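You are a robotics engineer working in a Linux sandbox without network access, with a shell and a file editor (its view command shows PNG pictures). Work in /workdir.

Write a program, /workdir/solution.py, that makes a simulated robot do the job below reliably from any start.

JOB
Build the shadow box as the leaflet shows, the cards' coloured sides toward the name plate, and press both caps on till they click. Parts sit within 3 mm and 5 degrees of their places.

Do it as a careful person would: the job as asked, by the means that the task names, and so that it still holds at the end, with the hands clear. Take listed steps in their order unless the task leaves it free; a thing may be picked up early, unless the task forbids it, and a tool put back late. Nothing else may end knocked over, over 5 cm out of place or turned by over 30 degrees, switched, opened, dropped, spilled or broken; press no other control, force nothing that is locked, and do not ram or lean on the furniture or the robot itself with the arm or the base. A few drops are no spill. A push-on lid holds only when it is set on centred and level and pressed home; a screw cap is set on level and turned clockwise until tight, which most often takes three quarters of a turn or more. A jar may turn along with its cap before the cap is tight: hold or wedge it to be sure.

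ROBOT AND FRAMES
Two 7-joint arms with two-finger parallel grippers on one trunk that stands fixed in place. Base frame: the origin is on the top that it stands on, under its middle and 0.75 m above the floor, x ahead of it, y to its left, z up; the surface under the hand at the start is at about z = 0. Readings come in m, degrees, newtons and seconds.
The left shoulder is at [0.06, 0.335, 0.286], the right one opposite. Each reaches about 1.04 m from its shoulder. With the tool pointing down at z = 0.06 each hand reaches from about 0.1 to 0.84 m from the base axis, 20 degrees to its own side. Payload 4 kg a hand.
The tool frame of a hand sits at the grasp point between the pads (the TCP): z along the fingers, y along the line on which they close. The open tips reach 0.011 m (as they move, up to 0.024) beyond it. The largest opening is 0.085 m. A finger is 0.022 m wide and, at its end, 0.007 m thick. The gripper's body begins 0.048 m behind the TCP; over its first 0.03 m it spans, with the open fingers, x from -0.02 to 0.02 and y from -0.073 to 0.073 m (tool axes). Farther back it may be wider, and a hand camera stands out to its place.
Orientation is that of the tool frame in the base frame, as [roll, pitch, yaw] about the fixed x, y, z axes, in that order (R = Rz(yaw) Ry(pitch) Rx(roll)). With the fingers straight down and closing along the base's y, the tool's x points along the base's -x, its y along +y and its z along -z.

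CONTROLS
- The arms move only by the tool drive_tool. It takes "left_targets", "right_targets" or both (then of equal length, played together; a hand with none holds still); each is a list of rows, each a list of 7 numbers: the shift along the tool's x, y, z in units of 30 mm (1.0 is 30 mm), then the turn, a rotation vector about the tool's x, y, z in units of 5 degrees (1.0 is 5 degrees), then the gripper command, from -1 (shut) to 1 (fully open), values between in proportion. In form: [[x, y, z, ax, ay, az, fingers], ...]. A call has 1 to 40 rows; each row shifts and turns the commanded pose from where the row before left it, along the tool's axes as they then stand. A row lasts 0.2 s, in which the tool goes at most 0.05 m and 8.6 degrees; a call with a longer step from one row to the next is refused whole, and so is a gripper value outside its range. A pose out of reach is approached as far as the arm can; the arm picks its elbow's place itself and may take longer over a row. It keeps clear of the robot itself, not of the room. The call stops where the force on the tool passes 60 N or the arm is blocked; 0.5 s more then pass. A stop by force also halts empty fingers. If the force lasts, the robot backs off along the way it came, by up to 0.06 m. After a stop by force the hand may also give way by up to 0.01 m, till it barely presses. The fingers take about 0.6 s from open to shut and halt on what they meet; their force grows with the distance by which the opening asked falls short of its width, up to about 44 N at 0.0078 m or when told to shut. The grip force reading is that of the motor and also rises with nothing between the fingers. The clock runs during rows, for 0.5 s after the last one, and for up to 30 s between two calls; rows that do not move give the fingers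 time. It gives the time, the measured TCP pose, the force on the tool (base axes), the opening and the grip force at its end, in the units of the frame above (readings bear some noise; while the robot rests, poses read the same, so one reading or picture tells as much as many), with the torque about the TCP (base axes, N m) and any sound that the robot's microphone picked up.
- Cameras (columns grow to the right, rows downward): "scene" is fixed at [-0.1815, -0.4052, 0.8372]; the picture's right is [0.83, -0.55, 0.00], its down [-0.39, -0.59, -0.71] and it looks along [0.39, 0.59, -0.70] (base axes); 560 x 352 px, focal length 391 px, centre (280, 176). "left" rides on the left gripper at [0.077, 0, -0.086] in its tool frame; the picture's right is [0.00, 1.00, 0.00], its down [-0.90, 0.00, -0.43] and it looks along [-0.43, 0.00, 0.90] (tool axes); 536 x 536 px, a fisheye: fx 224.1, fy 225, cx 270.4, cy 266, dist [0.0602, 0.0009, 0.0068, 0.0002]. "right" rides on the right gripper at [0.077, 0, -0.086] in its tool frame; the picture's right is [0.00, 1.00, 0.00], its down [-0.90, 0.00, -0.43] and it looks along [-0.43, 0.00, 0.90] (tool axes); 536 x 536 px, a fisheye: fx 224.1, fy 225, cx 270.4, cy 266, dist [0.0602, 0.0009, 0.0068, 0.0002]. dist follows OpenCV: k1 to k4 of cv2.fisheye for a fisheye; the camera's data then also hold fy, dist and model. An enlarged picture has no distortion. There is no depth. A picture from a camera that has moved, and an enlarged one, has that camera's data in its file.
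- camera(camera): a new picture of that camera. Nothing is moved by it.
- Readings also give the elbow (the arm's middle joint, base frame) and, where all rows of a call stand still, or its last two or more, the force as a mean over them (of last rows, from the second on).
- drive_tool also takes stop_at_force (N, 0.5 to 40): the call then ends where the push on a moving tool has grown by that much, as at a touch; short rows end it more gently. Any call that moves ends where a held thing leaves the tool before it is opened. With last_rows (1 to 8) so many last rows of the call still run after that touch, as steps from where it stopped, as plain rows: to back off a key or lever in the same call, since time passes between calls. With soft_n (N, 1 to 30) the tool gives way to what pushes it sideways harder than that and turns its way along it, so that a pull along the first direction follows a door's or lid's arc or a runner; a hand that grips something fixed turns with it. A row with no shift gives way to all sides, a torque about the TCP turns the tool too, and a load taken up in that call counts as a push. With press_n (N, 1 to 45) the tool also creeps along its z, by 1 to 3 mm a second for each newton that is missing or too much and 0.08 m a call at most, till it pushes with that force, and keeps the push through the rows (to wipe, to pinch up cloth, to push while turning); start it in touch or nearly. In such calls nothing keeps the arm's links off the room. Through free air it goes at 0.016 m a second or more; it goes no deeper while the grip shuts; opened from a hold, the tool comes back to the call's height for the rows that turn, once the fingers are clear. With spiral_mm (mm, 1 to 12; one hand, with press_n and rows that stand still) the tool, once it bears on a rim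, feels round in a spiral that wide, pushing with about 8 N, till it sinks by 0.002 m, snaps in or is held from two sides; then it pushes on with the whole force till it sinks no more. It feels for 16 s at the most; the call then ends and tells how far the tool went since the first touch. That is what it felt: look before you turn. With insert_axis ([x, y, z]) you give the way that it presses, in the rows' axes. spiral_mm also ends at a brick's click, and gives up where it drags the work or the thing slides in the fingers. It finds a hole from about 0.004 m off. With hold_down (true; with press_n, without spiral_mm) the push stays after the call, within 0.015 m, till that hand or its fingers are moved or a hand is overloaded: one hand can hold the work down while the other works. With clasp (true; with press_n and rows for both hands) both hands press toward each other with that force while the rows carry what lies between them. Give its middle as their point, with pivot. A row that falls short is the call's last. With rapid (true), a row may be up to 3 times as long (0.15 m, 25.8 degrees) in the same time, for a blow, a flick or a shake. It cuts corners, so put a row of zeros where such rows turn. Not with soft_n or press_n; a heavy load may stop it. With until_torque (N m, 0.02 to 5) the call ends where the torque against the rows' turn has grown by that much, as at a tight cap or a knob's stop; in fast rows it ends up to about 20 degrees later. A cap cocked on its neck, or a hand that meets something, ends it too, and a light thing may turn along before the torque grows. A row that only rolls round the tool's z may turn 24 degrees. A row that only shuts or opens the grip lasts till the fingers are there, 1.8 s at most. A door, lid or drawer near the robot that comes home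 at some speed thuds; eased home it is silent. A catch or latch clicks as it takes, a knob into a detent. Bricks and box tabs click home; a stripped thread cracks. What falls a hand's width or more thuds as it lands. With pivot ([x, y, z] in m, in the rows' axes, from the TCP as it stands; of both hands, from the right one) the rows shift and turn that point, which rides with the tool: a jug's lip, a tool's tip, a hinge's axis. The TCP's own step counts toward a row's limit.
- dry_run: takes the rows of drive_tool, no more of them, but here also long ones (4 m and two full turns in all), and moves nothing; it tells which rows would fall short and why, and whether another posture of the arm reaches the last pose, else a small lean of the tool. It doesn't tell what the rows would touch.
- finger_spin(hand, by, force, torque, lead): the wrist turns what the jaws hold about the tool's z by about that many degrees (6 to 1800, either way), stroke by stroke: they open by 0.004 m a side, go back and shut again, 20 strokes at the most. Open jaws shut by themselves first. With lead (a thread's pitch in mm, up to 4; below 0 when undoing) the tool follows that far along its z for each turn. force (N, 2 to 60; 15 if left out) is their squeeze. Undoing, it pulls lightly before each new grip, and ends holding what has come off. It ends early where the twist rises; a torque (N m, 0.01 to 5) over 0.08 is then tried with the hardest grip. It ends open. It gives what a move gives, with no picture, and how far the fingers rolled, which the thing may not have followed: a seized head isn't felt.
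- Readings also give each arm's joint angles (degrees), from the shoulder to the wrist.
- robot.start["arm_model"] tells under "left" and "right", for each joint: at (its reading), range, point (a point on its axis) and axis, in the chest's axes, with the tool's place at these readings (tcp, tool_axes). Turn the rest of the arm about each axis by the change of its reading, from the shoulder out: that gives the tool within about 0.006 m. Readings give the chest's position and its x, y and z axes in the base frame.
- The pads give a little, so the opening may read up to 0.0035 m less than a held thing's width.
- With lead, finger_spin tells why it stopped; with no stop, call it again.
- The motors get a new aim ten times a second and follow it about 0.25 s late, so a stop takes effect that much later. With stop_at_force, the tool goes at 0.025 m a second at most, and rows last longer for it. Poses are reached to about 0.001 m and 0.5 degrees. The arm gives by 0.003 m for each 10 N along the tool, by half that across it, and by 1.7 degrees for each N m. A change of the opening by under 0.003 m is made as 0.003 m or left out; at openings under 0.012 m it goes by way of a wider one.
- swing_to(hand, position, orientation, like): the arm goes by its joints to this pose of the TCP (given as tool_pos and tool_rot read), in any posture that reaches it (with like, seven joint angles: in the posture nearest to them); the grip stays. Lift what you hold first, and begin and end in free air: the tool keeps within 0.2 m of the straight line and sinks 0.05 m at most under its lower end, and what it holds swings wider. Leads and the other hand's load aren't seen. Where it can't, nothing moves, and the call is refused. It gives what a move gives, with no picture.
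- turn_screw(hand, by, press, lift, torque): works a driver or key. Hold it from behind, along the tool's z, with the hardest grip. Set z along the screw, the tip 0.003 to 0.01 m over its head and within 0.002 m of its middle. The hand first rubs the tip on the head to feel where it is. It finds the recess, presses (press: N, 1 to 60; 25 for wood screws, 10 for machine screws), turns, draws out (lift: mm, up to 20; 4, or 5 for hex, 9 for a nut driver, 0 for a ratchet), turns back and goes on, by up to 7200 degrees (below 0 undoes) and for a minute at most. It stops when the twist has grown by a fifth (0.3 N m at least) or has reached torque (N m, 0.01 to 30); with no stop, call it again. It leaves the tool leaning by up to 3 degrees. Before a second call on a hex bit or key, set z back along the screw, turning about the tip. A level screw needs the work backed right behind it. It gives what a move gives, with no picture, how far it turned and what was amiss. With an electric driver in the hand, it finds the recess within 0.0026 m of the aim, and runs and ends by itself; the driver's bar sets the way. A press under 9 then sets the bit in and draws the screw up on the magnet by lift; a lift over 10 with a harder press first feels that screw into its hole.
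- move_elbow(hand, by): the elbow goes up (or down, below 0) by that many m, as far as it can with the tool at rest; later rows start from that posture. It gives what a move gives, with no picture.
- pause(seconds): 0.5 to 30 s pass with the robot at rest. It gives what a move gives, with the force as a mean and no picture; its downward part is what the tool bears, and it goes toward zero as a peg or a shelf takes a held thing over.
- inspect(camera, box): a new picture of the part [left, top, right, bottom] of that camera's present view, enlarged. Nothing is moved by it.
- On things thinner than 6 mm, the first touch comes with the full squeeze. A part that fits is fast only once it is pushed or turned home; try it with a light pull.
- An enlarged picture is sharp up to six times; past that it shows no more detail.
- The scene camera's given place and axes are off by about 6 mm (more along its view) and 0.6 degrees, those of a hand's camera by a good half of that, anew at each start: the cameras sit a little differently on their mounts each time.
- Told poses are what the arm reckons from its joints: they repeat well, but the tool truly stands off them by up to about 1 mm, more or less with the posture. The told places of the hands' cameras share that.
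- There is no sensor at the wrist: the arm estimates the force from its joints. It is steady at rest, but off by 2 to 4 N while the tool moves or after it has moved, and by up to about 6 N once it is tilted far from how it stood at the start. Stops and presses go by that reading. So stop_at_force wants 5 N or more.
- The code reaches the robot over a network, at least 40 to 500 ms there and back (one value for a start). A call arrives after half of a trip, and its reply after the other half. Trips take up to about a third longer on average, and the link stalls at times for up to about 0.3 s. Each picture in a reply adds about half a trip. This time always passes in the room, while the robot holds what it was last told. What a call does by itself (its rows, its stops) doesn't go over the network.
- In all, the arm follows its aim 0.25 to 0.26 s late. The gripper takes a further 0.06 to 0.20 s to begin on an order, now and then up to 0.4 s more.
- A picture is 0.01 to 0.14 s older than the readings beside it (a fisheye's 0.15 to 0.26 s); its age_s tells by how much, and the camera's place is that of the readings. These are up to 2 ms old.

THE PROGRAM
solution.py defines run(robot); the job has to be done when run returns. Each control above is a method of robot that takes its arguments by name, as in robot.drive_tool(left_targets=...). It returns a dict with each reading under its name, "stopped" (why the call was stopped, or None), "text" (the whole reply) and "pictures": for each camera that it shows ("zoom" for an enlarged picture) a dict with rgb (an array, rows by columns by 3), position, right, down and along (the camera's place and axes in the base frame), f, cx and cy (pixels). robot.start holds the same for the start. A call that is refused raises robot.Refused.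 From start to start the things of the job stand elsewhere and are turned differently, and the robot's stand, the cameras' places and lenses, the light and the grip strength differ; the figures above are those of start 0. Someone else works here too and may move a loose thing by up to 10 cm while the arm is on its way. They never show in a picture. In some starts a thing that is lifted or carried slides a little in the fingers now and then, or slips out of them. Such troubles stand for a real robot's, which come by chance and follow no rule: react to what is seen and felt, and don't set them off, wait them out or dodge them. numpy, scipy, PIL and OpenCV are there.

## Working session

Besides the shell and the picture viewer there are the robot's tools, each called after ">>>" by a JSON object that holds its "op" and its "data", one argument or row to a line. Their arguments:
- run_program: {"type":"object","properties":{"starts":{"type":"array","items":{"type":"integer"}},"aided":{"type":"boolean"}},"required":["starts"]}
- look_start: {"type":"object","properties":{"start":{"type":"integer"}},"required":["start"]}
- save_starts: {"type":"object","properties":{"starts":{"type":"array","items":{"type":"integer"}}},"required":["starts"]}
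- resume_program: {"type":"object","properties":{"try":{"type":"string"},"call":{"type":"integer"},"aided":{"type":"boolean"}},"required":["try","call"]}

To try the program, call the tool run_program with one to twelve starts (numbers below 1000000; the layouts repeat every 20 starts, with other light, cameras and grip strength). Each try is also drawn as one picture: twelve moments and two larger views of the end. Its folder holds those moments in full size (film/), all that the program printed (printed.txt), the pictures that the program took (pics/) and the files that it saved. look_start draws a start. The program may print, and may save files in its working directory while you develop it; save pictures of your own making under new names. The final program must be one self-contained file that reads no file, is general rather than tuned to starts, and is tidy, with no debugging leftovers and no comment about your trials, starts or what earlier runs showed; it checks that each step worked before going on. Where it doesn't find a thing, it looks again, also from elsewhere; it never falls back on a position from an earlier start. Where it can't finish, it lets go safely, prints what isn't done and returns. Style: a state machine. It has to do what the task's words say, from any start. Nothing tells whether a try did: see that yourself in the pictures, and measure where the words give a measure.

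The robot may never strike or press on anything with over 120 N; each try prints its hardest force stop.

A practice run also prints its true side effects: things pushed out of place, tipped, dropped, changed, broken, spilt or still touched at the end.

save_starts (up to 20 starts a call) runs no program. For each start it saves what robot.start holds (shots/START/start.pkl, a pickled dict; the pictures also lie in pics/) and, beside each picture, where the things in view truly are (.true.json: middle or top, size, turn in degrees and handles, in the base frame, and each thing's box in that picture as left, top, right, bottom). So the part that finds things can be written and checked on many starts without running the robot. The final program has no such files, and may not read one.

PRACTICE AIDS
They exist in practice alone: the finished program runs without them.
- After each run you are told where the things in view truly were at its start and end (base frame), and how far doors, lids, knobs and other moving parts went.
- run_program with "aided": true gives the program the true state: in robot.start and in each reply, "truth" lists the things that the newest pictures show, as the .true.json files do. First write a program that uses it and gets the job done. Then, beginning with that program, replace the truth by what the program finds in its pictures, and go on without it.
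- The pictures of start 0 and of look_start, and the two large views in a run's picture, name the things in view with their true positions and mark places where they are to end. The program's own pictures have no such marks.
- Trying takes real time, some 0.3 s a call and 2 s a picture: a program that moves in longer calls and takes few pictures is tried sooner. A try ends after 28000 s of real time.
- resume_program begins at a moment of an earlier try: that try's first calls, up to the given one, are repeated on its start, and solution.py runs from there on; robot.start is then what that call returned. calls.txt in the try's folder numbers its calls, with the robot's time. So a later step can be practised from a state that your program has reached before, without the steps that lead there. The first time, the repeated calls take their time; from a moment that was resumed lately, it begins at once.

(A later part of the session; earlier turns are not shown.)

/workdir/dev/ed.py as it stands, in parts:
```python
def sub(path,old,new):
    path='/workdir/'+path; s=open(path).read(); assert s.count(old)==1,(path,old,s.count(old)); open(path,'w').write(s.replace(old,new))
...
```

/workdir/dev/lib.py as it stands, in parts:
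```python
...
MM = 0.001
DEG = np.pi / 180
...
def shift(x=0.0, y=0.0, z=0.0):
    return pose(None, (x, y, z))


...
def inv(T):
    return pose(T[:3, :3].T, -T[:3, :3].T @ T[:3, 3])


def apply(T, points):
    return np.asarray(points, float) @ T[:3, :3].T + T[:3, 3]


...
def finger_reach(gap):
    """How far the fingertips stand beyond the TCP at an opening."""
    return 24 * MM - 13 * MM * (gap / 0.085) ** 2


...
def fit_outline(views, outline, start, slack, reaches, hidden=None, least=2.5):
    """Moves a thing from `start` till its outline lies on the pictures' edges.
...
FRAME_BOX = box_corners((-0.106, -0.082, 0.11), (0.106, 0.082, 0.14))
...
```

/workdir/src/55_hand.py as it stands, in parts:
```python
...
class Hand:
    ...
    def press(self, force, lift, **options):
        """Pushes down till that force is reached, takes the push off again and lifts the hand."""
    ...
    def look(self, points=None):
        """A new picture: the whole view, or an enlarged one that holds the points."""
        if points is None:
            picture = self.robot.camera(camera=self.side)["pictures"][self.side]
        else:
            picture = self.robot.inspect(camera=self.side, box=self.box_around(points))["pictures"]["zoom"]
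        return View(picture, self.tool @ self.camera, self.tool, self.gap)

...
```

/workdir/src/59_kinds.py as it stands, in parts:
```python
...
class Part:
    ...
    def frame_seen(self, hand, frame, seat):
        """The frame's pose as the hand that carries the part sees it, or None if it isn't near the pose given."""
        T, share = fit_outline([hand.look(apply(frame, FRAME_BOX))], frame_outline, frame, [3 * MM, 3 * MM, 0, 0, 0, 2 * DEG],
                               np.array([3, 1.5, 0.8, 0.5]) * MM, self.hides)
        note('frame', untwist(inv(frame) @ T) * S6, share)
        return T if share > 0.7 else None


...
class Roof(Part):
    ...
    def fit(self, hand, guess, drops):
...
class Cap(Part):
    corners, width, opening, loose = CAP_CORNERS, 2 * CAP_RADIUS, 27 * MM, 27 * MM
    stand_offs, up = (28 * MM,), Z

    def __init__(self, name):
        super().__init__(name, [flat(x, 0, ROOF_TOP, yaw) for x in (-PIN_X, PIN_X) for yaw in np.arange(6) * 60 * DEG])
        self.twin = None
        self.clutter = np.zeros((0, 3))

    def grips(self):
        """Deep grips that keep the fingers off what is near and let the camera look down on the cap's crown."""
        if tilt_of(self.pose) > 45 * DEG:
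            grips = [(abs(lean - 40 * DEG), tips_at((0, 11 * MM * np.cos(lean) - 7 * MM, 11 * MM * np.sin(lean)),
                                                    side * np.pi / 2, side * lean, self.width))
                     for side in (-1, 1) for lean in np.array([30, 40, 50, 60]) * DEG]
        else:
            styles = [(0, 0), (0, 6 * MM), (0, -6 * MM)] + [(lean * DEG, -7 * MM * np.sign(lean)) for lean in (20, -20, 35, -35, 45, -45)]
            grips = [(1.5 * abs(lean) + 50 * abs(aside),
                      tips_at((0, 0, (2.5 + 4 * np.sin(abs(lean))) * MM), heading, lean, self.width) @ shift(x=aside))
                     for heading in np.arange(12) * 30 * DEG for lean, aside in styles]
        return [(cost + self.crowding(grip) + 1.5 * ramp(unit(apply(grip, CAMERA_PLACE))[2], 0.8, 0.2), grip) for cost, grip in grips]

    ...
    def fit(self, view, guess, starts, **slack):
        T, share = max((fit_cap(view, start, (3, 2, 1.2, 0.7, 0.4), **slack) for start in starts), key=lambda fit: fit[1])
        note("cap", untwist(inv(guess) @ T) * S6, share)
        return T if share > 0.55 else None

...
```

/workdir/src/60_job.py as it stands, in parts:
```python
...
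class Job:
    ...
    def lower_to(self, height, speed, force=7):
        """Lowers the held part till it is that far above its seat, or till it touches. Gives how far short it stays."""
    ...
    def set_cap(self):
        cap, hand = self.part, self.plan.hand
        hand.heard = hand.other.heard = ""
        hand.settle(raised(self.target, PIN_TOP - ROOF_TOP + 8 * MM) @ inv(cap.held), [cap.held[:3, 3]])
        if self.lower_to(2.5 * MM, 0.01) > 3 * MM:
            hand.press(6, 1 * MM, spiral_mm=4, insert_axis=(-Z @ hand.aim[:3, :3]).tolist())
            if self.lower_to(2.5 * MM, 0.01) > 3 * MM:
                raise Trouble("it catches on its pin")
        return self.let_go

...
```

```bash
cd /workdir && cat dev/build.sh dev/debug.py dev/exp4.py dev/smoke.py dev/t_plan.py dev/lg.py dev/show.py dev/util.py dev/mklib.sh
```

```text
#!/bin/bash
# build.sh [extra files...]: concatenates the sources into solution.py
cd /workdir; cat src/[0-9]*.py "$@" > solution.py


# ---- development only
import pickle, time, traceback
S6=np.array([1e3,1e3,1e3,57.3,57.3,57.3])
np.set_printoptions(suppress=True,linewidth=170,precision=2)
VIEWS=[]; TAG=['']; LOG=open('log.txt','w'); JOB=[None]
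def note(*a): print(*a,file=LOG,flush=True)
def thing(r,name): return [t for t in r['truth'] if t['name']==name]
_look=Hand.look
def look(self,points=None):
    v=_look(self,points); j=JOB[0]
    VIEWS.append(dict(side=self.side,pose=v.pose,tool=v.tool,gap=v.gap,tag=TAG[0],f=v.focal[0],clock=self.readings['clock'],
        job=dict(frame=j.frame,part={k:x for k,x in vars(j.part).items() if k not in('twin','seats','refused')} if j.open_parts else None,seat=j.plan.seat if j.plan else None) if j else None, grip=j.plan.grip if j and j.plan else None))
    VIEWS[-1]=pickle.loads(pickle.dumps(VIEWS[-1]))
    note('   view',len(VIEWS)-1,self.side); pickle.dump(VIEWS,open('views.pkl','wb')); return v
Hand.look=look
def spy(name,show):
    f=globals()[name]
    def g(*a,**k):
        r=f(*a,**k); note('   ',name,*show(r,*a,**k)); return r
    globals()[name]=g
#spy('fit_outline',lambda r,views,outline,start,*a,**k:(getattr(outline,'__name__',''),untwist(inv(start)@r[0])*S6,round(r[1],2)))
spy('search',lambda r,*a,**k:[(round(float(s),2),T[:2,3]*1e3,round(yaw_of(T)/DEG)) for s,T in r])
spy('solve_mount',lambda r,told,frame,tools,sights:(untwist(inv(told)@r[0])*S6,r[1][:2,3]*1e3,round(yaw_of(r[1])/DEG,2),[untwist(inv(r[1]@shift(z=WALL_TOP))@t@r[0]@s@shift(z=WALL_TOP))*S6 for t,s in zip(tools,sights)] if len(tools)==4 else ''))
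spy('make_plans',lambda r,*a:(len(r),[(p.hand.side,untwist(p.grip@FINGERS_DOWN)*S6,round(p.spin/DEG),p.detour,p.stand_off,p.let_go_height) for p in r[:1]]))
_drive=Hand.drive
def drive(self,poses,**o):
    h=self.heard; r=_drive(self,poses,**o)
    if r or o or self.heard[len(h):]: note('    drive',self.side,o,r and r[:90],'F',self.reading('contact_force'),'gap',self.gap,'err',untwist(inv(poses[-1])@self.tool)*S6,self.heard[len(h):])
    return r
Hand.drive=drive
spy('lock_roof',lambda r,*a:(None if r is None else untwist(r)*S6,))
spy('lock_cap',lambda r,*a:(None if r is None else untwist(r)*S6,))
SKIP=0
def step(state):
    job=JOB[0]; TAG[0]=state.__name__; note(TAG[0],job.part.name if job.open_parts else '',job.hands[0].readings['clock'])
def run(robot):
    job=Job(robot); JOB[0]=job
    for c in job.cards[:SKIP]: c.fitted=True
    job.run()
"""Runs solution.py's state machine on a fake robot; perception runs on junk pictures and its results are overridden."""
import sys,pickle,os,random,time; sys.path.insert(0,'/workdir/dev'); sys.path.insert(0,'/workdir')
os.chdir('/workdir'); from util import truths
s=int(sys.argv[1]) if len(sys.argv)>1 else 8; P=float(sys.argv[2]) if len(sys.argv)>2 else 0
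random.seed(int(sys.argv[3]) if len(sys.argv)>3 else 0)
start=pickle.load(open(f'shots/{s}/start.pkl','rb')); TR=truths(s); os.makedirs('/tmp/smoke',exist_ok=True); os.chdir('/tmp/smoke')
import solution as L; from solution import *
g=lambda n:[t for t in TR if n in t['name']]
f=g('frame')[0]; FRAME=flat(*f['centre'][:2],0,f['yaw']*DEG)@shift(y=0.011)
CARDS={n:flat(*g(n+' ')[0]['centre'][:2],STAND_TOP,g(n+' ')[0]['yaw']*DEG) for n in CARD_NAMES if n not in('gold','teal')}
for n,k in(('gold','gold window'),('teal','teal ridge')): CARDS[n]=flat(*g(k)[0]['centre'][:2],STAND_TOP,g(k)[0]['yaw']*DEG)
ROOF=flat(*g('frosted')[0]['centre'][:2],ROOF_REST,g('frosted')[0]['yaw']*DEG)
CAPS=[shift(*t['centre'])@(turn(Z,0.05)@turn(X,np.pi/2) if t['centre'][2]<0.0095 else np.eye(4))@shift(z=-0.01) for t in g('pin cap')]
JOBS=[]; init=Job.__init__
def ini(self,r): init(self,r); JOBS.append(self)
Job.__init__=ini
bad=lambda:random.random()<P
class R:
    class Refused(Exception): pass
    def __init__(self):
        self.start=start; self.T={h:pose(Rotation.from_euler('xyz',start[h+'_tool_rot'],degrees=True).as_matrix(),start[h+'_tool_pos']) for h in('left','right')}; self.gap={'left':.085,'right':.085}
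    def reply(self,**k):
        r=dict(stopped=None,text='',clock=0,pictures={}); r.update(k)
        for h,T in self.T.items(): r.update({h+'_tool_pos':T[:3,3].tolist(),h+'_tool_rot':Rotation.from_matrix(T[:3,:3]).as_euler('xyz',degrees=True).tolist(),h+'_finger_gap':self.gap[h]})
        for h in JOBS[0].hands:
            e=h.kinematics.postures(self.T[h.side])[1]
            if len(e): r[h.side+'_elbow']=e[len(e)//2].tolist()
        return r
    def drive_tool(self,left_targets=None,right_targets=None,**o):
        h='left' if left_targets else 'right'; rows=left_targets or right_targets; assert 1<=len(rows)<=40
        stop='stopped by force' if 'stop_at_force' in o and bad() else None
        for r in rows[:1] if stop else rows:
            r=np.array(r); assert np.linalg.norm(r[:3])*.03<=.05 and np.linalg.norm(r[3:6])*5<=8.6 and abs(r[6])<=1,r
            self.T[h]=self.T[h]@twist(np.r_[r[:3]*.03,r[3:6]*5*DEG]); j=JOBS[0]
            self.gap[h]=max((r[6]+1)/2*.085,j.part.width if j.open_parts and (j.part.held is not None or TAG[0]=='pick') and not (r[6]==-1 and self.gap[h]==0) else 0)
        if rows[-1][6]==-1 and random.random()<P/6: self.gap[h]=0; stop='the held thing left'
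        return self.reply(stopped=stop,**({'heard':'snap'} if 'press_n' in o and not bad() else {}))
    def dry_run(self,**k): return dict(text='fine')
    def pause(self,**k): return self.reply()
    def swing_to(self,hand,position,orientation,like): self.T[hand]=pose(Rotation.from_euler('xyz',orientation,degrees=True).as_matrix(),position); return self.reply()
    def camera(self,camera): return self.reply(pictures={camera:start['pictures'][camera]})
    def inspect(self,camera,box):
        assert box[2]>box[0] and box[3]>box[1],box; return self.reply(pictures={'zoom':start['pictures'][camera]})
seen=set()
def over(name,fn):
    orig=getattr(L,name)
    def w(*a,**k):
        key=(name,sys._getframe(1).f_code.co_name)
        if key not in seen: seen.add(key); orig(*a,**k)
        return fn(*a,**k)
    setattr(L,name,w)
def srch(view,layers,yaws,area,count=1,cell=0):
    if layers is L.FRAME_LAYERS: return [(1,FRAME)]
    if layers is L.CAP_LAYERS: return [(1,levelled(c,0)) for c in CAPS]
    if layers[0][1]=='line': return [(1,levelled(CARDS['gold'],0))]
    return [(1,levelled(ROOF,0))]
def rc(views,guess,sideways):
    n=min(CARDS,key=lambda n:apart(CARDS[n],guess)[0]); b=bad()
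    if sideways>0.005: return {m:(5. if b else 0,guess) for m in CARD_NAMES}
    return {m:(0 if m==n and apart(CARDS[n],guess)[1]<1 else 5.,guess) for m in CARD_NAMES}
over('search',srch); over('read_card',rc); over('standing_cards',lambda v,st:[T for n,T in CARDS.items() if not bad()])
over('fit_outline',lambda v,o,st,*a,**k:(st,0.0 if bad() else 1.0))
over('fit_corners',lambda v,gs,c,*a:(gs@turn(Y,0.1) if bad() else gs,np.ones(len(c),bool)))
over('lock_frame',lambda *a,**k:None if bad() else FRAME); over('lock_roof',lambda v,g:None if bad() else ROOF if g[2,3]<0.1 else raised(FRAME,WALL_TOP))
over('lock_board',lambda *a:None if bad() else flat(*g('roof board')[0]['centre'][:2],0,g('roof board')[0]['yaw']*DEG)); over('rested',lambda v,T:T)
over('lock_cap',lambda v,sp,*a,**k:None if bad() else min(CAPS,key=lambda c:np.linalg.norm(c[:2,3]-sp[:2])))
t=time.time(); L.run(R()); print('smoke ok',round(time.time()-t))
import sys,pickle,time; sys.path.insert(0,'dev')
from util import *; from lib import *; import lib
S6=np.array([1e3,1e3,1e3,57.3,57.3,57.3]); np.set_printoptions(suppress=True,linewidth=170,precision=0)
class R: pass
for s in range(20):
    r=R(); r.start=pickle.load(open(f'shots/{s}/start.pkl','rb')); job=Job(r); T=truths(s)
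    g=lambda n:[t for t in T if n in t['name']]
    f=g('frame')[0]; frame=flat(*f['centre'][:2],0,f['yaw']*DEG)@shift(y=0.011)
    st=g('card stand'); job.room.parts_end=max(st[0]['centre'][0]+0.15,frame[0,3]+0.1)
    out=[]
    items=[(job.roof,flat(*t['centre'][:2],ROOF_REST,t['yaw']*DEG)) for t in g('frosted')[:1]]
    caps=[]
    for t in g('pin cap'):
        if t['centre'][2]<0.0095: caps.append(shift(*t['centre'])@turn(Z,0.05)@turn(X,np.pi/2)@shift(z=-0.01))
        else: caps.append(shift(*t['centre'])@shift(z=-0.01))
    for c,p in zip(job.caps,caps): c.pose=p
    items+=list(zip(job.caps,caps))
    for part,p in items:
      part.pose=p; job.room.parts_end=max(job.room.parts_end,p[0,3]+0.04); seats=part.seats
      for sub in ([seats] if part is job.roof else [seats[:6],seats[6:]]):
        part.seats=sub; t=time.time(); P=make_plans(job.hands,part,frame)
        if not P: out.append(f'{part.name[:4]} NONE'); continue
        pl=P[0]; sr=pl.hand.strain(pl.route(frame),pl.hand.obstacles(False))[0]
        out.append(f"{part.name[:4]} {pl.hand.side[0]} l{tilt_of(pl.grip@FINGERS_DOWN)/DEG:.0f} s{sr:.1f} n{len(P)}")
    print(s,' | '.join(out),f'{time.time()-t:.1f}')
import sys,re
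L=open(f'/workdir/runs/{sys.argv[1]}/log.txt').read().split('\n'); t0,t1=float(sys.argv[2]),float(sys.argv[3]); t=0; tb=False; out=[]
for l in L:
    if l.startswith('Traceback'): tb=True
    if tb:
        if 'Trouble:' in l and not l.startswith(' '): tb=False; l='!! '+l.split('Trouble:')[1][:90]
        else: continue
    m=re.match(r'^[a-z_]+ [a-z]+( [a-z]+)? ([\d.]+)$',l)
    if m and not l.startswith(('gap','short','press')): t=float(m.group(2))
    if l.startswith('next_part') or not l.strip() or not t0<=t<=t1: continue
    if l.startswith('    drive') and ' None F' in l and 'snap' not in l and len(sys.argv)<5: continue
    if l.startswith('   view'): out[-1:]=[(out[-1] if out else '')+' v'+l.split()[1]]; continue
    l=re.sub(r'(\.\d\d)\d+',r'\1',l); l=re.sub(r' +',' ',l).replace('the force on the tool changed by as much as was asked','force').replace('array','')
    out.append(l[:200])
print('\n'.join(out))
import sys,pickle,glob,os,json; sys.path.insert(0,'dev')
from util import *; import lib
# show.py run cols size view-indices...
V=views_of('runs/'+sys.argv[1],lib); cols=int(sys.argv[2]); size=int(sys.argv[3])
ims=[cv2.resize(V[int(i)].image[...,:3],(size,size),interpolation=cv2.INTER_AREA) for i in sys.argv[4:]]
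while len(ims)%cols: ims.append(ims[0]*0)
save('/tmp/m.png',np.vstack([np.hstack(ims[i:i+cols]) for i in range(0,len(ims),cols)]))
import json,glob,numpy as np,cv2
from PIL import Image
def load(path):
    if not path.endswith('.png'): path+='.png'
    d=json.load(open(path[:-4]+'.json'))
    d={k:(np.array(v) if isinstance(v,list) else v) for k,v in d.items()}
    d['rgb']=np.array(Image.open(path).convert('RGB'))
    return d
def save(path,im): Image.fromarray(np.clip(im,0,255).astype(np.uint8)).save(path)
def bundle(V,Ts,g,free,model,reaches,lib,pose_sigma=None,tol=0.4):
    """joint fit of geometry g[free] (mm) and one pose per view"""
    MM=1e-3; nf=len(free); g=g.copy(); Ts=list(Ts)
    for reach in reaches:
        M=[]
        for v,T in zip(V,Ts):
            eye=lib.apply(lib.inv(T),v.eye); found,normal,good=lib.find_edges(v,T,model(g,eye),reach*MM); M.append((eye,found,normal,good))
        for it in range(4):
            N=nf+6*len(V); A=np.eye(N)*1e-3; b=np.zeros(N); allr=[]
            for i,(v,T,(eye,found,normal,good)) in enumerate(zip(V,Ts,M)):
                def res(x):
                    gg=g.copy(); gg[free]+=x[:nf]
                    return np.sum((v.project(lib.apply(T@lib.twist(x[nf:]*MM),model(gg,eye)[:,:3]))-found)*normal,-1)[good]
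                r=res(np.zeros(nf+6)); J=np.column_stack([(res(e*1e-3)-r)/1e-3 for e in np.eye(nf+6)])
                w=1/(1+(r/(tol*max(1,reach)))**2); idx=np.r_[np.arange(nf),nf+6*i+np.arange(6)]
                A[np.ix_(idx,idx)]+=J.T@(J*w[:,None]); b[idx]+=J.T@(w*r); allr.append(r)
            x=-np.linalg.solve(A,b); g[free]+=x[:nf]; Ts=[T@lib.twist(x[nf+6*i:][:6]*MM) for i,T in enumerate(Ts)]
        print(reach,g.round(2).tolist(),np.median(np.abs(np.concatenate(allr))).round(3))
    return g,Ts
def truths(s):
    things={}
    for c in ['scene','right','left']:
        for t in json.load(open(f'shots/{s}/pics/000_{c}.true.json'))['things']: things[(t['name'],tuple(t['centre']))]=t
    return list(things.values())
def views_of(run,lib,tag=None):
    import pickle,os
    meta=pickle.load(open(run+'/views.pkl','rb'))
    fs=[f for f in sorted(glob.glob(run+'/pics/*.png')) if not os.path.basename(f).startswith('000_')]
    out=[];j=0
    for m in meta:
        while True:
            f=fs[j]; j+=1; d=json.load(open(f[:-4]+'.json'))
            if np.linalg.norm(np.array(d['position'])-m['pose'][:3,3])<0.015 and ('f' not in m or abs(m['f']-d['f'])<0.2) and not (m['tag']!='over' and 'dist' in d and 'f' not in m): break
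        if tag is None or m['tag'].startswith(tag):
            v=lib.View(load(f),m['pose'],m['tool'],m['gap']); v.tag=m['tag']; v.file=f; v.meta=m; out.append(v)
    return out
def overlay(v,pts,scale=2,crop=None):
    im=cv2.resize(v.image[...,:3],None,fx=scale,fy=scale,interpolation=cv2.INTER_CUBIC).clip(0,255).astype(np.uint8).copy()
    for p in v.project(pts): cv2.circle(im,tuple(int(round(x)) for x in np.clip((p+0.5)*scale-0.5,-9,9999)),1,(0,255,0) ,-1)
    return im
cd /workdir; (cat src/[0-9]*.py; echo "def note(*a): pass"; echo "S6=np.array([1e3,1e3,1e3,57.3,57.3,57.3])") > dev/lib.py
```

```bash
cd /workdir && cat dev/ed.py && python - <<'E'
import sys; sys.path.insert(0,'dev')
from ed import *
p='src/59_kinds.py'
sub(p,'''        T, share = fit_outline([hand.look(apply(frame, FRAME_BOX))], frame_outline, frame, [3 * MM, 3 * MM, 0, 0, 0, 2 * DEG],
                               np.array([3, 1.5, 0.8, 0.5]) * MM, self.hides)
''','''        view = hand.look(apply(frame, FRAME_BOX))
        T, share = max((fit_outline([view], frame_outline, frame @ shift(*step), [3 * MM, 3 * MM, 0, 0, 0, 2 * DEG],
                                    np.array([3, 1.5, 0.8, 0.5]) * MM, self.hides) for step in 4 * MM * np.array([0 * X, X, -X, Y, -Y])),
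                       key=lambda fit: fit[1])
''')
sub(p,"stand_offs, up = (28 * MM,), Z","stand_offs, up = (45 * MM,), Z")
sub(p,"11 * MM * np.cos(lean) - 7 * MM, 11 * MM * np.sin(lean))","11 * MM * np.cos(lean) - 8 * MM, 11 * MM * np.sin(lean) - 4 * MM)")
p='src/60_job.py'
sub(p,'''        if self.lower_to(2.5 * MM, 0.01) > 3 * MM:
            hand.press(6, 1 * MM, spiral_mm=4, insert_axis=(-Z @ hand.aim[:3, :3]).tolist())
            if self.lower_to(2.5 * MM, 0.01) > 3 * MM:
''','''        tips = apply(inv(cap.held), [(x, 0, finger_reach(cap.width)) for x in (-11 * MM, 11 * MM)])
        height = max(2.5 * MM, 1.5 * MM - tips[:, 2].min())
        if self.lower_to(height, 0.01) > 5.5 * MM - height:
            hand.press(6, 1 * MM, spiral_mm=4, insert_axis=(-Z @ hand.aim[:3, :3]).tolist())
            if self.lower_to(height, 0.01) > 5.5 * MM - height:
''')
E
bash dev/mklib.sh; python dev/t_plan.py; python dev/lg.py 018_start8 380 2000 | head -80
```

```text
def sub(path,old,new):
    path='/workdir/'+path; s=open(path).read(); assert s.count(old)==1,(path,old,s.count(old)); open(path,'w').write(s.replace(old,new))
def between(path,a,b,new):
    path='/workdir/'+path; s=open(path).read(); i=s.index(a); j=s.index(b,i) if b else len(s); open(path,'w').write(s[:i]+new+s[j:])
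0 roof l l0 s0.0 n6 | firs l l0 s0.0 n6 | firs l l0 s0.2 n6 | seco l l0 s0.0 n6 | seco l l0 s0.2 n6 0.4
1 roof r l0 s0.0 n6 | firs l l0 s0.0 n6 | firs l l0 s0.0 n6 | seco r l0 s0.0 n6 | seco r l0 s0.0 n6 0.5
2 roof l l0 s0.0 n6 | firs l l0 s0.0 n6 | firs l l0 s0.0 n6 | seco l l0 s0.0 n6 | seco l l0 s0.0 n6 0.4
3 roof l l0 s0.1 n6 | firs l l0 s0.2 n6 | firs l l0 s0.2 n6 | seco l l0 s0.6 n6 | seco l l0 s0.6 n6 0.5
4 roof r l0 s0.0 n6 | firs l l0 s0.0 n6 | firs l l0 s0.1 n6 | seco l l20 s0.0 n6 | seco l l20 s0.0 n6 1.2
5 roof r l0 s0.2 n6 | firs l l0 s0.0 n6 | firs l l0 s0.7 n6 | seco l l0 s0.4 n6 | seco l l0 s0.7 n6 0.9
6 roof r l0 s0.2 n4 | firs l l0 s0.0 n6 | firs l l0 s0.0 n6 | seco l l0 s0.0 n6 | seco l l0 s0.0 n6 0.3
7 roof l l0 s0.0 n6 | firs l l0 s0.0 n6 | firs l l0 s0.0 n6 | seco l l0 s0.0 n6 | seco l l0 s0.0 n6 0.5
8 roof r l0 s0.5 n6 | firs l l0 s0.0 n6 | firs l l0 s0.4 n6 | seco r l50 s0.1 n6 | seco r l50 s0.0 n5 0.2
9 roof r l0 s0.1 n4 | firs l l0 s0.4 n6 | firs l l0 s0.0 n6 | seco l l0 s0.4 n6 | seco l l0 s0.0 n6 0.5
10 roof l l0 s0.0 n6 | firs l l0 s0.0 n6 | firs l l0 s0.0 n6 | seco l l0 s0.0 n6 | seco l l0 s0.0 n6 0.3
11 roof l l0 s0.0 n6 | firs l l0 s0.0 n6 | firs l l0 s0.0 n6 | seco l l0 s0.0 n6 | seco l l0 s0.1 n6 0.3
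12 roof l l0 s0.0 n6 | firs l l0 s0.1 n6 | firs l l0 s0.1 n6 | seco l l0 s0.8 n6 | seco l l0 s0.8 n6 0.4
13 roof l l0 s0.1 n6 | firs l l0 s0.0 n6 | firs l l0 s0.0 n6 | seco l l0 s0.0 n6 | seco l l0 s0.0 n6 0.4
14 roof l l0 s0.0 n6 | firs l l0 s0.0 n6 | firs l l0 s0.0 n6 | seco r l0 s0.3 n6 | seco r l0 s0.3 n6 0.4
15 roof r l0 s0.0 n6 | firs l l0 s0.2 n6 | firs l l0 s0.2 n6 | seco r l0 s0.3 n6 | seco r l0 s0.3 n6 0.3
16 roof l l0 s0.0 n6 | firs l l0 s0.1 n6 | firs l l0 s0.1 n6 | seco l l0 s0.0 n6 | seco l l0 s0.0 n6 0.4
17 roof r l0 s0.0 n6 | firs l l0 s0.1 n6 | firs l l0 s0.1 n6 | seco r l0 s0.4 n6 | seco r l0 s0.4 n6 0.3
18 roof l l0 s0.0 n6 | firs r l0 s0.2 n6 | firs l l0 s0.0 n6 | seco l l0 s0.3 n6 | seco l l0 s0.0 n6 0.4
19 roof l l0 s0.0 n6 | firs l l0 s0.0 n6 | firs r l0 s0.1 n6 | seco l l0 s0.0 n6 | seco r l0 s0.1 n6 0.6
line_up teal card 381.2 v54
frame [-0.14 -0.16 0. 0. 0. -0. ] 0.88 v55
card held [ 0. -0.17 0.02 0.07 -0.55 0.03] [ True True] 0.84 bottom [ 0.99 -0.02 0.41] v56
insert_card teal card 383.9
short -0.12 v57
card held [ 0. -0.06 -0.03 0.01 0.29 0.02] [ True] 0.88 bottom [-0.52 -0.03 -0.24]
short -0.76
let_go teal card 393.8
check_seat teal card 398.6 v58
card read [-0. 0.18 0. 0. 0. 0.03] [5.4 5. 5. 5. 5. 0.54 5. ]
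card seen [-0. 0.18 0.59 -0. 0. 0.03] [ True]
reach gold card 398.6
 make_plans 6 [('left', ([-47.35, -0. , 7.38, -42.02, -0. , 175.04]), -125, 0, 0.04, 0.0)]
pick gold card 413.0 v59
card read [-0. 0.31 0. 0. 0. 0.04] [5. 5. 2.39 5. 5. 5. 0.65]
card seen [-0.73 0.31 0.18 0. -0.15 0.04] [ True True]
gap 0.00
carry gold card 423.2
line_up gold card 427.3 v60
frame [-0.19 0.4 0. 0. 0. 0.06] 0.83 v61
card held [ 0.05 0.24 1.14 0.17 -1.59 0.15] [ True True] 0.77 bottom [2.87 0.43 0.04] v62
insert_card gold card 430.0
short 0.11 v63
card held [-0. -0.15 -0. 0.07 -0. -0.33] [ True] 0.90 bottom [ 0. 0.2 -0. ]
short 0.44
let_go gold card 440.6
check_seat gold card 445.5 v64
card read [-0. -0.01 0. 0. 0. -0.19] [5. 5. 2.4 5. 5. 5. 0.6]
card seen [-0. -0.01 0.76 -0. -0. -0.19] [ True]
find_roof roof 445.5 v65
 search (0.95, ([ 292.5, -265. ]), 88) (0.84, ([ 292.5, -250. ]), 88) (0.84, ([ 292.5, -280. ]), 92) v66
 search (1.0, ([ 292., -264.]), 90)
 lock_roof [ 292.53 -265.06 14.77 0.15 -0.89 90.59]
reach roof 467.4
 make_plans 6 [('right', ([ 0. , 0. , 32.07, -0. , 0. , 0. ]), 56, 0, 0.05, 0.0)]
pick roof 476.4 v67
roof [ 0.47 -0.07 0.67 0.54 0.87 -0.08] 0.97
gap 0.01
carry roof 486.7
line_up roof 489.4 v68
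frame [0.68 1.19 0. 0. 0. 0.03] 0.99 v69
roof [ 0.33 0.09 -6.34 0.13 -0.15 0.27] 0.93
lay_roof roof 491.6
short -0.09 v70
roof [-0. -0.02 -0.17 0.01 -0.17 -0.02] 0.93
let_go roof 498.5
check_seat roof 503.7 v71
roof [-0.07 0.11 -0.76 0.24 0.13 0.08] 0.97
find_caps first cap 503.7 v72
 search (0.83, ([ 173. , -382.5]), 0) (0.36, ([ 194., -210.]), 0) (0.19, ([ 57.5, -40.5]), 0) (0.19, ([ 57.5, -519. ]), 0) (0.19, ([591.5, -39. ]), 0) (0.19, ([ 591.5, -433.5]), 0) (0.19, ([ 122. , -5
 search (0.97, ([ 269. , -268.5]), 0)
board [0.35, 0.72, 0.28, 0.84] [ 267.32 -264.31 -0.75 0. 0. -89.46] v73
 search (0.94, ([ 170. , -382.5]), 0) (0.18, ([ 170. , -396.5]), 0)
cap shares [0.98, 0.72, 0.69, 0.65, 0.6, 0.59] [ 169.2 -373.64 4.63 67.46 72.2 -65.66]
 lock_cap [ 169.25 -373.62 9. 89.97 3.1 3.1 ] v74
 search (0.57, ([ 193., -209.]), 0) (0.13, ([ 236., -255.]), 0)
cap shares [0.93, 0.93, 0.91, 0.91, 0.48, 0.45] [ 193.43 -209.08 9.15 -0.06 -0.92 -89.46]
 lock_cap [ 193.33 -208.97 8. 0. 0. -89.47]
caps [([ 169.25, -373.62, 9. , 89.97, 3.1 , 3.1 ]), ([ 193.33, -208.97, 8. , 0. , 0. , -89.47])]
reach first cap 518.9
 make_plans 6 [('left', ([-0. , 0. , 25.92, -0. , -0. , 60. ]), -4, 0, 0.02, 0.0)]
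pick first cap 536.2 v75
cap [ 0.06 0.9 -0.34 -0.03 0.04 -0. ] 0.98
gap 0.01
carry first cap 547.6
line_up first cap 549.7 v76
pin [-0.19 0.64 0. 0. 0. 0. ] 0.83 v77
cap [-0.19 -0.28 -0.27 0.03 0.13 0. ] 0.95
set_cap first cap 551.5
 drive left {'stop_at_force': 7} stopped in row 8 (left hand): force; the c F [-1.2 0. 2. ] gap 0.01 err [-0.31 0.44 -6.8 -0.15 0.13 -0.18] 
short 7.34
 drive left {'press_n': 6, 'spiral_mm': 4, 'insert_axis': [-0.00, -1.22e-16, 0.99]} stopped in row 10 (left hand): it sank and bears again, or is held from two sides; the com F [-1.2 -0.3 2.9] gap 0.0
pressed clock: 559.4
left_tool_pos: [0.27, -0.06, 0.16]
left_tool_rot: [180.0, -0.4, -33.0]
left_contact_force: [-1.2, -0.3, 2.9]
left_mean force: [-1.23, 0.37, 6.18]
left_torque: [-0.26, -0.03, 0.04]
left_finger_gap: 0.01
left_grasp_force: 22.8
```

```bash
cd /workdir && sed -i 's/ > 5.5 \* MM - height:/ > 2 * MM:/' src/60_job.py && dev/build.sh dev/debug.py dev/exp4.py && python dev/smoke.py 8 | tail -3 && python dev/smoke.py 12 0.1 1 | tail -3; bash dev/mklib.sh
```

```text
The shadow box is built, and both caps have clicked.
smoke ok 10
first cap: the left hand was stopped: the held thing left
The shadow box is built, and both caps have clicked.
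smoke ok 14
```

>>> {"op": "run_program", "data": {
  "starts": [28,21,27,33,35,36,37,39]
}}

```text
start 28: the program ran to its end; ended at 685 s after 364 calls; force stops 0; side effects: none; picture: runs/019_start28/film.png
truly, at the start (base frame, m): shadow box frame middle [0.203, -0.003, 0.071], turned 146.0 degrees; blue sky card middle [0.384, 0.257, 0.063], turned -89.0 degrees; pink ridge card middle [0.24, 0.254, 0.063], turned -89.0 degrees; orange ridge card middle [0.312, 0.256, 0.063], turned -89.0 degrees; red ridge card middle [0.168, 0.252, 0.063], turned -89.0 degrees; purple ridge card middle [0.348, 0.256, 0.063], turned -89.0 degrees; teal ridge card middle [0.204, 0.253, 0.063], turned -89.0 degrees; gold window card middle [0.276, 0.255, 0.063], turned -89.0 degrees; frosted roof middle [0.293, -0.265, 0.028], turned -90.0 degrees; gold pin cap middle [0.194, -0.209, 0.018], turned 16.0 degrees; gold pin cap middle [0.171, -0.384, 0.009], turned 0.0 degrees; shadow box leaflet middle [0.533, 0.049, 0.133], turned -88.0 degrees; card stand middle [0.276, 0.255, 0.015], turned -89.0 degrees; roof board middle [0.268, -0.265, 0.008], turned -90.0 degrees
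truly, at the end (base frame, m): shadow box frame middle [0.202, -0.004, 0.071], turned 147.0 degrees; blue sky card middle [0.165, -0.06, 0.071], turned 147.0 degrees; pink ridge card middle [0.176, -0.045, 0.071], turned 147.0 degrees; orange ridge card middle [0.186, -0.028, 0.071], turned 147.0 degrees; red ridge card middle [0.197, -0.012, 0.071], turned 147.0 degrees; purple ridge card middle [0.206, 0.003, 0.071], turned 147.0 degrees; teal ridge card middle [0.217, 0.019, 0.071], turned 147.0 degrees; gold window card middle [0.228, 0.035, 0.071], turned 147.0 degrees; frosted roof middle [0.197, -0.012, 0.139], turned -33.0 degrees; gold pin cap middle [0.271, -0.062, 0.143], turned 13.0 degrees; gold pin cap middle [0.122, 0.036, 0.143], turned 144.0 degrees; teal t-shirt middle [0.275, 0.531, 0.032], its own corners (two of the hem, then the upper outer ends) [[0.354, 0.535, 0.001], [0.282, 0.527, 0.001], [0.226, 0.629, 0.001], [0.33, 0.454, 0.001]], the middle of its top edge [0.191, 0.554, 0.005], 20% lying open; card stand middle [0.276, 0.255, 0.015], turned -89.0 degrees
The shadow box is built, and both caps have clicked.

start 21: the program ran to its end; ended at 602 s after 385 calls; force stops 0; side effects: none; picture: runs/019_start21/film.png
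truly, at the start (base frame, m): shadow box frame middle [0.216, -0.051, 0.071], turned -68.0 degrees; blue sky card middle [0.438, 0.208, 0.063], turned -86.0 degrees; pink ridge card middle [0.295, 0.198, 0.063], turned -86.0 degrees; orange ridge card middle [0.367, 0.203, 0.063], turned -86.0 degrees; red ridge card middle [0.223, 0.193, 0.063], turned -86.0 degrees; purple ridge card middle [0.402, 0.206, 0.063], turned -86.0 degrees; teal ridge card middle [0.259, 0.196, 0.063], turned -86.0 degrees; gold window card middle [0.331, 0.201, 0.063], turned -86.0 degrees; frosted roof middle [0.364, -0.404, 0.025], turned 91.0 degrees; gold pin cap middle [0.36, -0.219, 0.018], turned 12.0 degrees; gold pin cap middle [0.408, -0.236, 0.018], turned 146.0 degrees; shadow box leaflet middle [0.583, -0.115, 0.133], turned -91.0 degrees; card stand middle [0.331, 0.201, 0.015], turned -86.0 degrees; roof board middle [0.323, -0.322, 0.008], turned -86.0 degrees
truly, at the end (base frame, m): shadow box frame middle [0.216, -0.051, 0.071], turned -68.0 degrees; blue sky card middle [0.28, -0.026, 0.071], turned -68.0 degrees; pink ridge card middle [0.262, -0.033, 0.071], turned -68.0 degrees; orange ridge card middle [0.244, -0.041, 0.071], turned -68.0 degrees; red ridge card middle [0.226, -0.047, 0.071], turned -68.0 degrees; purple ridge card middle [0.209, -0.055, 0.071], turned -68.0 degrees; teal ridge card middle [0.192, -0.061, 0.071], turned -68.0 degrees; gold window card middle [0.174, -0.069, 0.071], turned -68.0 degrees; frosted roof middle [0.227, -0.048, 0.139], turned 112.0 degrees; gold pin cap middle [0.193, 0.036, 0.143], turned 34.0 degrees; gold pin cap middle [0.26, -0.13, 0.143], turned 168.0 degrees; teal t-shirt middle [0.325, 0.481, 0.032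], its own corners (two of the hem, then the upper outer ends) [[0.404, 0.485, 0.001], [0.332, 0.477, 0.001], [0.276, 0.579, 0.001], [0.38, 0.404, 0.001]], the middle of its top edge [0.241, 0.504, 0.005], 20% lying open; roof board middle [0.323, -0.322, 0.008], turned -86.0 degrees; shadow box leaflet middle [0.583, -0.115, 0.133], turned -91.0 degrees
purple card: it isn't where it was
roof: the frame isn't where it was
The shadow box is built, and both caps have clicked.

start 27: the program ran to its end; ended at 775 s after 439 calls; force stops 0; side effects: none; picture: runs/019_start27/film.png
truly, at the start (base frame, m): shadow box frame middle [0.276, 0.057, 0.071], turned 168.0 degrees; blue sky card middle [0.477, 0.402, 0.063], turned -73.0 degrees; pink ridge card middle [0.34, 0.359, 0.063], turned -73.0 degrees; orange ridge card middle [0.409, 0.38, 0.063], turned -73.0 degrees; red ridge card middle [0.271, 0.338, 0.063], turned -73.0 degrees; purple ridge card middle [0.443, 0.391, 0.063], turned -73.0 degrees; teal ridge card middle [0.305, 0.348, 0.063], turned -73.0 degrees; gold window card middle [0.374, 0.37, 0.063], turned -73.0 degrees; frosted roof middle [0.393, -0.165, 0.028], turned -90.0 degrees; gold pin cap middle [0.276, -0.265, 0.018], turned 110.0 degrees; gold pin cap middle [0.294, -0.128, 0.018], turned 10.0 degrees; teal t-shirt middle [0.375, 0.631, 0.032], its own corners (two of the hem, then the upper outer ends) [[0.454, 0.635, 0.001], [0.382, 0.627, 0.001], [0.325, 0.729, 0.001], [0.429, 0.554, 0.001]], the middle of its top edge [0.291, 0.654, 0.005], 20% lying open; card stand middle [0.374, 0.37, 0.015], turned -73.0 degrees; roof board middle [0.368, -0.165, 0.008], turned -90.0 degrees; shadow box leaflet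 middle [0.639, 0.151, 0.133], turned -91.0 degrees
truly, at the end (base frame, m): shadow box frame middle [0.277, 0.056, 0.071], turned 167.0 degrees; blue sky card middle [0.262, -0.01, 0.071], turned 167.0 degrees; pink ridge card middle [0.266, 0.008, 0.071], turned 167.0 degrees; orange ridge card middle [0.27, 0.026, 0.071], turned 167.0 degrees; red ridge card middle [0.275, 0.045, 0.071], turned 167.0 degrees; purple ridge card middle [0.278, 0.064, 0.071], turned 167.0 degrees; teal ridge card middle [0.283, 0.082, 0.071], turned 167.0 degrees; gold window card middle [0.287, 0.101, 0.071], turned 167.0 degrees; frosted roof middle [0.275, 0.045, 0.139], turned -13.0 degrees; gold pin cap middle [0.187, 0.065, 0.143], turned 131.0 degrees; gold pin cap middle [0.362, 0.025, 0.143], turned 34.0 degrees; roof board middle [0.368, -0.165, 0.008], turned -90.0 degrees
blue card: the left hand was stopped: stopped in row 3 (left hand): the held thing left the tool; the commanded pose is now the measured one
teal card: the left hand was stopped: stopped in row 3 (left hand): the held thing left the tool; the commanded pose is now the measured one
first cap: it sits awry
second cap: the frame isn't where it was
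The shadow box is built, and both caps have clicked.

start 33: the program ran to its end; ended at 567 s after 363 calls; force stops 0; side effects: none; picture: runs/019_start33/film.png
truly, at the start (base frame, m): shadow box frame middle [0.315, 0.001, 0.071], turned 11.0 degrees; blue sky card middle [0.432, 0.254, 0.063], turned -97.0 degrees; pink ridge card middle [0.289, 0.272, 0.063], turned -97.0 degrees; orange ridge card middle [0.361, 0.263, 0.063], turned -97.0 degrees; red ridge card middle [0.218, 0.281, 0.063], turned -97.0 degrees; purple ridge card middle [0.396, 0.258, 0.063], turned -97.0 degrees; teal ridge card middle [0.254, 0.277, 0.063], turned -97.0 degrees; gold window card middle [0.325, 0.267, 0.063], turned -97.0 degrees; frosted roof middle [0.328, -0.271, 0.028], turned -109.0 degrees; gold pin cap middle [0.253, -0.179, 0.018], turned 164.0 degrees; gold pin cap middle [0.228, -0.21, 0.018], turned -124.0 degrees; card stand middle [0.325, 0.267, 0.015], turned -97.0 degrees; shadow box leaflet middle [0.581, 0.03, 0.133], turned -90.0 degrees; roof board middle [0.304, -0.263, 0.008], turned -109.0 degrees; teal t-shirt middle [0.325, 0.531, 0.032], its own corners (two of the hem, then the upper outer ends) [[0.404, 0.535, 0.001], [0.332, 0.527, 0.001], [0.276, 0.629, 0.001], [0.38, 0.454, 0.001]], the middle of its top edge [0.241, 0.554, 0.005], 20% lying open
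truly, at the end (base frame, m): shadow box frame middle [0.315, 0.002, 0.071], turned 11.0 degrees; blue sky card middle [0.303, 0.069, 0.071], turned 11.0 degrees; pink ridge card middle [0.306, 0.05, 0.071], turned 11.0 degrees; orange ridge card middle [0.31, 0.032, 0.071], turned 11.0 degrees; red ridge card middle [0.313, 0.013, 0.071], turned 11.0 degrees; purple ridge card middle [0.317, -0.006, 0.071], turned 11.0 degrees; teal ridge card middle [0.321, -0.024, 0.071], turned 11.0 degrees; gold window card middle [0.324, -0.043, 0.071], turned 11.0 degrees; frosted roof middle [0.312, 0.012, 0.139], turned -169.0 degrees; gold pin cap middle [0.225, -0.004, 0.143], turned 165.0 degrees; gold pin cap middle [0.401, 0.03, 0.143], turned -122.0 degrees; shadow box leaflet middle [0.581, 0.03, 0.133], turned -90.0 degrees; card stand middle [0.325, 0.267, 0.015], turned -98.0 degrees
The shadow box is built, and both caps have clicked.

start 35: the program ran to its end; ended at 655 s after 345 calls; force stops 0; side effects: none; picture: runs/019_start35/film.png
truly, at the start (base frame, m): shadow box frame middle [0.265, -0.083, 0.071], turned -98.0 degrees; blue sky card middle [0.481, 0.155, 0.063], turned -103.0 degrees; pink ridge card middle [0.34, 0.188, 0.063], turned -103.0 degrees; orange ridge card middle [0.41, 0.171, 0.063], turned -103.0 degrees; red ridge card middle [0.27, 0.204, 0.063], turned -103.0 degrees; purple ridge card middle [0.446, 0.163, 0.063], turned -103.0 degrees; teal ridge card middle [0.305, 0.196, 0.063], turned -103.0 degrees; gold window card middle [0.375, 0.179, 0.063], turned -103.0 degrees; frosted roof middle [0.403, -0.328, 0.028], turned -89.0 degrees; gold pin cap middle [0.29, -0.3, 0.018], turned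 -89.0 degrees; gold pin cap middle [0.3, -0.424, 0.018], turned 174.0 degrees; card stand middle [0.375, 0.179, 0.015], turned -103.0 degrees; roof board middle [0.378, -0.329, 0.008], turned -89.0 degrees; shadow box leaflet middle [0.639, -0.062, 0.133], turned -89.0 degrees
truly, at the end (base frame, m): shadow box frame middle [0.265, -0.083, 0.071], turned -98.0 degrees; blue sky card middle [0.332, -0.091, 0.071], turned -98.0 degrees; pink ridge card middle [0.313, -0.089, 0.071], turned -98.0 degrees; orange ridge card middle [0.294, -0.087, 0.071], turned -98.0 degrees; red ridge card middle [0.276, -0.084, 0.071], turned -98.0 degrees; purple ridge card middle [0.257, -0.081, 0.071], turned -98.0 degrees; teal ridge card middle [0.238, -0.078, 0.071], turned -98.0 degrees; gold window card middle [0.22, -0.077, 0.071], turned -98.0 degrees; frosted roof middle [0.276, -0.084, 0.139], turned -98.0 degrees; gold pin cap middle [0.264, -0.173, 0.143], turned -99.0 degrees; gold pin cap middle [0.288, 0.004, 0.143], turned 164.0 degrees; roof board middle [0.378, -0.329, 0.008], turned -89.0 degrees
gold card: the frame isn't where it was
The shadow box is built, and both caps have clicked.

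start 36: the program ran to its end; ended at 580 s after 376 calls; force stops 0; side effects: none; picture: runs/019_start36/film.png
truly, at the start (base frame, m): shadow box frame middle [0.2, -0.005, 0.071], turned -111.0 degrees; blue sky card middle [0.379, 0.23, 0.063], turned -93.0 degrees; pink ridge card middle [0.235, 0.238, 0.063], turned -93.0 degrees; orange ridge card middle [0.307, 0.234, 0.063], turned -93.0 degrees; red ridge card middle [0.163, 0.242, 0.063], turned -93.0 degrees; purple ridge card middle [0.343, 0.232, 0.063], turned -93.0 degrees; teal ridge card middle [0.199, 0.24, 0.063], turned -93.0 degrees; gold window card middle [0.271, 0.236, 0.063], turned -93.0 degrees; frosted roof middle [0.288, -0.271, 0.028], turned -90.0 degrees; gold pin cap middle [0.184, -0.227, 0.018], turned -80.0 degrees; gold pin cap middle [0.189, -0.185, 0.018], turned -7.0 degrees; shadow box leaflet middle [0.534, 0.036, 0.133], turned -86.0 degrees; roof board middle [0.263, -0.271, 0.008], turned -90.0 degrees; teal t-shirt middle [0.275, 0.531, 0.032], its own corners (two of the hem, then the upper outer ends) [[0.354, 0.535, 0.001], [0.282, 0.527, 0.001], [0.226, 0.629, 0.001], [0.33, 0.454, 0.001]], the middle of its top edge [0.191, 0.554, 0.005], 20% lying open; card stand middle [0.271, 0.236, 0.015], turned -93.0 degrees
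truly, at the end (base frame, m): shadow box frame middle [0.2, -0.005, 0.071], turned -111.0 degrees; blue sky card middle [0.263, -0.03, 0.071], turned -111.0 degrees; pink ridge card middle [0.246, -0.023, 0.071], turned -111.0 degrees; orange ridge card middle [0.228, -0.015, 0.071], turned -111.0 degrees; red ridge card middle [0.211, -0.009, 0.071], turned -111.0 degrees; purple ridge card middle [0.192, -0.001, 0.071], turned -111.0 degrees; teal ridge card middle [0.175, 0.005, 0.071], turned -111.0 degrees; gold window card middle [0.157, 0.011, 0.071], turned -111.0 degrees; frosted roof middle [0.21, -0.01, 0.139], turned -111.0 degrees; gold pin cap middle [0.242, 0.075, 0.143], turned -100.0 degrees; gold pin cap middle [0.178, -0.092, 0.143], turned -30.0 degrees; roof board middle [0.263, -0.271, 0.008], turned -90.0 degrees
The shadow box is built, and both caps have clicked.

start 37: the program ran to its end; ended at 603 s after 386 calls; force stops 0; side effects: none; picture: runs/019_start37/film.png
truly, at the start (base frame, m): shadow box frame middle [0.346, -0.061, 0.071], turned 82.0 degrees; blue sky card middle [0.485, 0.172, 0.063], turned -88.0 degrees; pink ridge card middle [0.341, 0.168, 0.063], turned -88.0 degrees; orange ridge card middle [0.413, 0.17, 0.063], turned -88.0 degrees; red ridge card middle [0.269, 0.166, 0.063], turned -88.0 degrees; purple ridge card middle [0.449, 0.171, 0.063], turned -88.0 degrees; teal ridge card middle [0.305, 0.167, 0.063], turned -88.0 degrees; gold window card middle [0.377, 0.169, 0.063], turned -88.0 degrees; frosted roof middle [0.43, -0.327, 0.028], turned 76.0 degrees; gold pin cap middle [0.301, -0.293, 0.018], turned -132.0 degrees; gold pin cap middle [0.302, -0.407, 0.018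], turned -86.0 degrees; roof board middle [0.379, -0.319, 0.008], turned -85.0 degrees; shadow box leaflet middle [0.648, -0.069, 0.133], turned -90.0 degrees; card stand middle [0.377, 0.169, 0.015], turned -88.0 degrees
truly, at the end (base frame, m): shadow box frame middle [0.346, -0.061, 0.071], turned 83.0 degrees; blue sky card middle [0.278, -0.052, 0.071], turned 83.0 degrees; pink ridge card middle [0.297, -0.054, 0.071], turned 83.0 degrees; orange ridge card middle [0.315, -0.056, 0.071], turned 83.0 degrees; red ridge card middle [0.335, -0.059, 0.071], turned 83.0 degrees; purple ridge card middle [0.353, -0.061, 0.071], turned 82.0 degrees; teal ridge card middle [0.372, -0.064, 0.071], turned 83.0 degrees; gold window card middle [0.391, -0.066, 0.071], turned 83.0 degrees; frosted roof middle [0.335, -0.06, 0.139], turned 83.0 degrees; gold pin cap middle [0.346, 0.03, 0.143], turned -144.0 degrees; gold pin cap middle [0.323, -0.148, 0.143], turned -98.0 degrees; card stand middle [0.377, 0.169, 0.015], turned -88.0 degrees; shadow box leaflet middle [0.648, -0.069, 0.133], turned -90.0 degrees
purple card: the left hand was stopped: stopped in row 3 (left hand): the held thing left the tool; the commanded pose is now the measured one
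teal card: it catches on the mouth of its slot
The shadow box is built, and both caps have clicked.

start 39: the program ran to its end; ended at 572 s after 355 calls; force stops 0; side effects: none; picture: runs/019_start39/film.png
truly, at the start (base frame, m): shadow box frame middle [0.208, 0.141, 0.071], turned 158.0 degrees; blue sky card middle [0.377, 0.452, 0.063], turned -75.0 degrees; pink ridge card middle [0.238, 0.415, 0.063], turned -75.0 degrees; orange ridge card middle [0.308, 0.434, 0.063], turned -75.0 degrees; red ridge card middle [0.169, 0.396, 0.063], turned -75.0 degrees; purple ridge card middle [0.343, 0.443, 0.063], turned -75.0 degrees; teal ridge card middle [0.203, 0.406, 0.063], turned -75.0 degrees; gold window card middle [0.273, 0.424, 0.063], turned -75.0 degrees; frosted roof middle [0.298, -0.225, 0.025], turned 70.0 degrees; gold pin cap middle [0.325, -0.052, 0.018], turned -43.0 degrees; gold pin cap middle [0.262, -0.083, 0.018], turned -24.0 degrees; shadow box leaflet middle [0.544, 0.183, 0.133], turned -90.0 degrees; card stand middle [0.273, 0.424, 0.015], turned -75.0 degrees; teal t-shirt middle [0.275, 0.681, 0.032], its own corners (two of the hem, then the upper outer ends) [[0.354, 0.685, 0.001], [0.282, 0.677, 0.001], [0.226, 0.779, 0.001], [0.33, 0.604, 0.001]], the middle of its top edge [0.191, 0.704, 0.005], 20% lying open; roof board middle [0.274, -0.129, 0.008], turned -99.0 degrees
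truly, at the end (base frame, m): shadow box frame middle [0.208, 0.14, 0.071], turned 158.0 degrees; blue sky card middle [0.183, 0.078, 0.071], turned 158.0 degrees; pink ridge card middle [0.19, 0.094, 0.071], turned 158.0 degrees; orange ridge card middle [0.197, 0.112, 0.071], turned 158.0 degrees; red ridge card middle [0.203, 0.13, 0.071], turned 158.0 degrees; purple ridge card middle [0.212, 0.148, 0.071], turned 158.0 degrees; teal ridge card middle [0.219, 0.165, 0.071], turned 158.0 degrees; gold window card middle [0.225, 0.183, 0.071], turned 158.0 degrees; frosted roof middle [0.205, 0.129, 0.139], turned -22.0 degrees; gold pin cap middle [0.287, 0.097, 0.144], turned -25.0 degrees; gold pin cap middle [0.121, 0.164, 0.143], turned 50.0 degrees; teal t-shirt middle [0.275, 0.681, 0.032], its own corners (two of the hem, then the upper outer ends) [[0.354, 0.685, 0.001], [0.282, 0.677, 0.001], [0.226, 0.779, 0.001], [0.33, 0.604, 0.001]], the middle of its top edge [0.191, 0.704, 0.005], 20% lying open; card stand middle [0.273, 0.424, 0.015], turned -75.0 degrees
The shadow box is built, and both caps have clicked.
```

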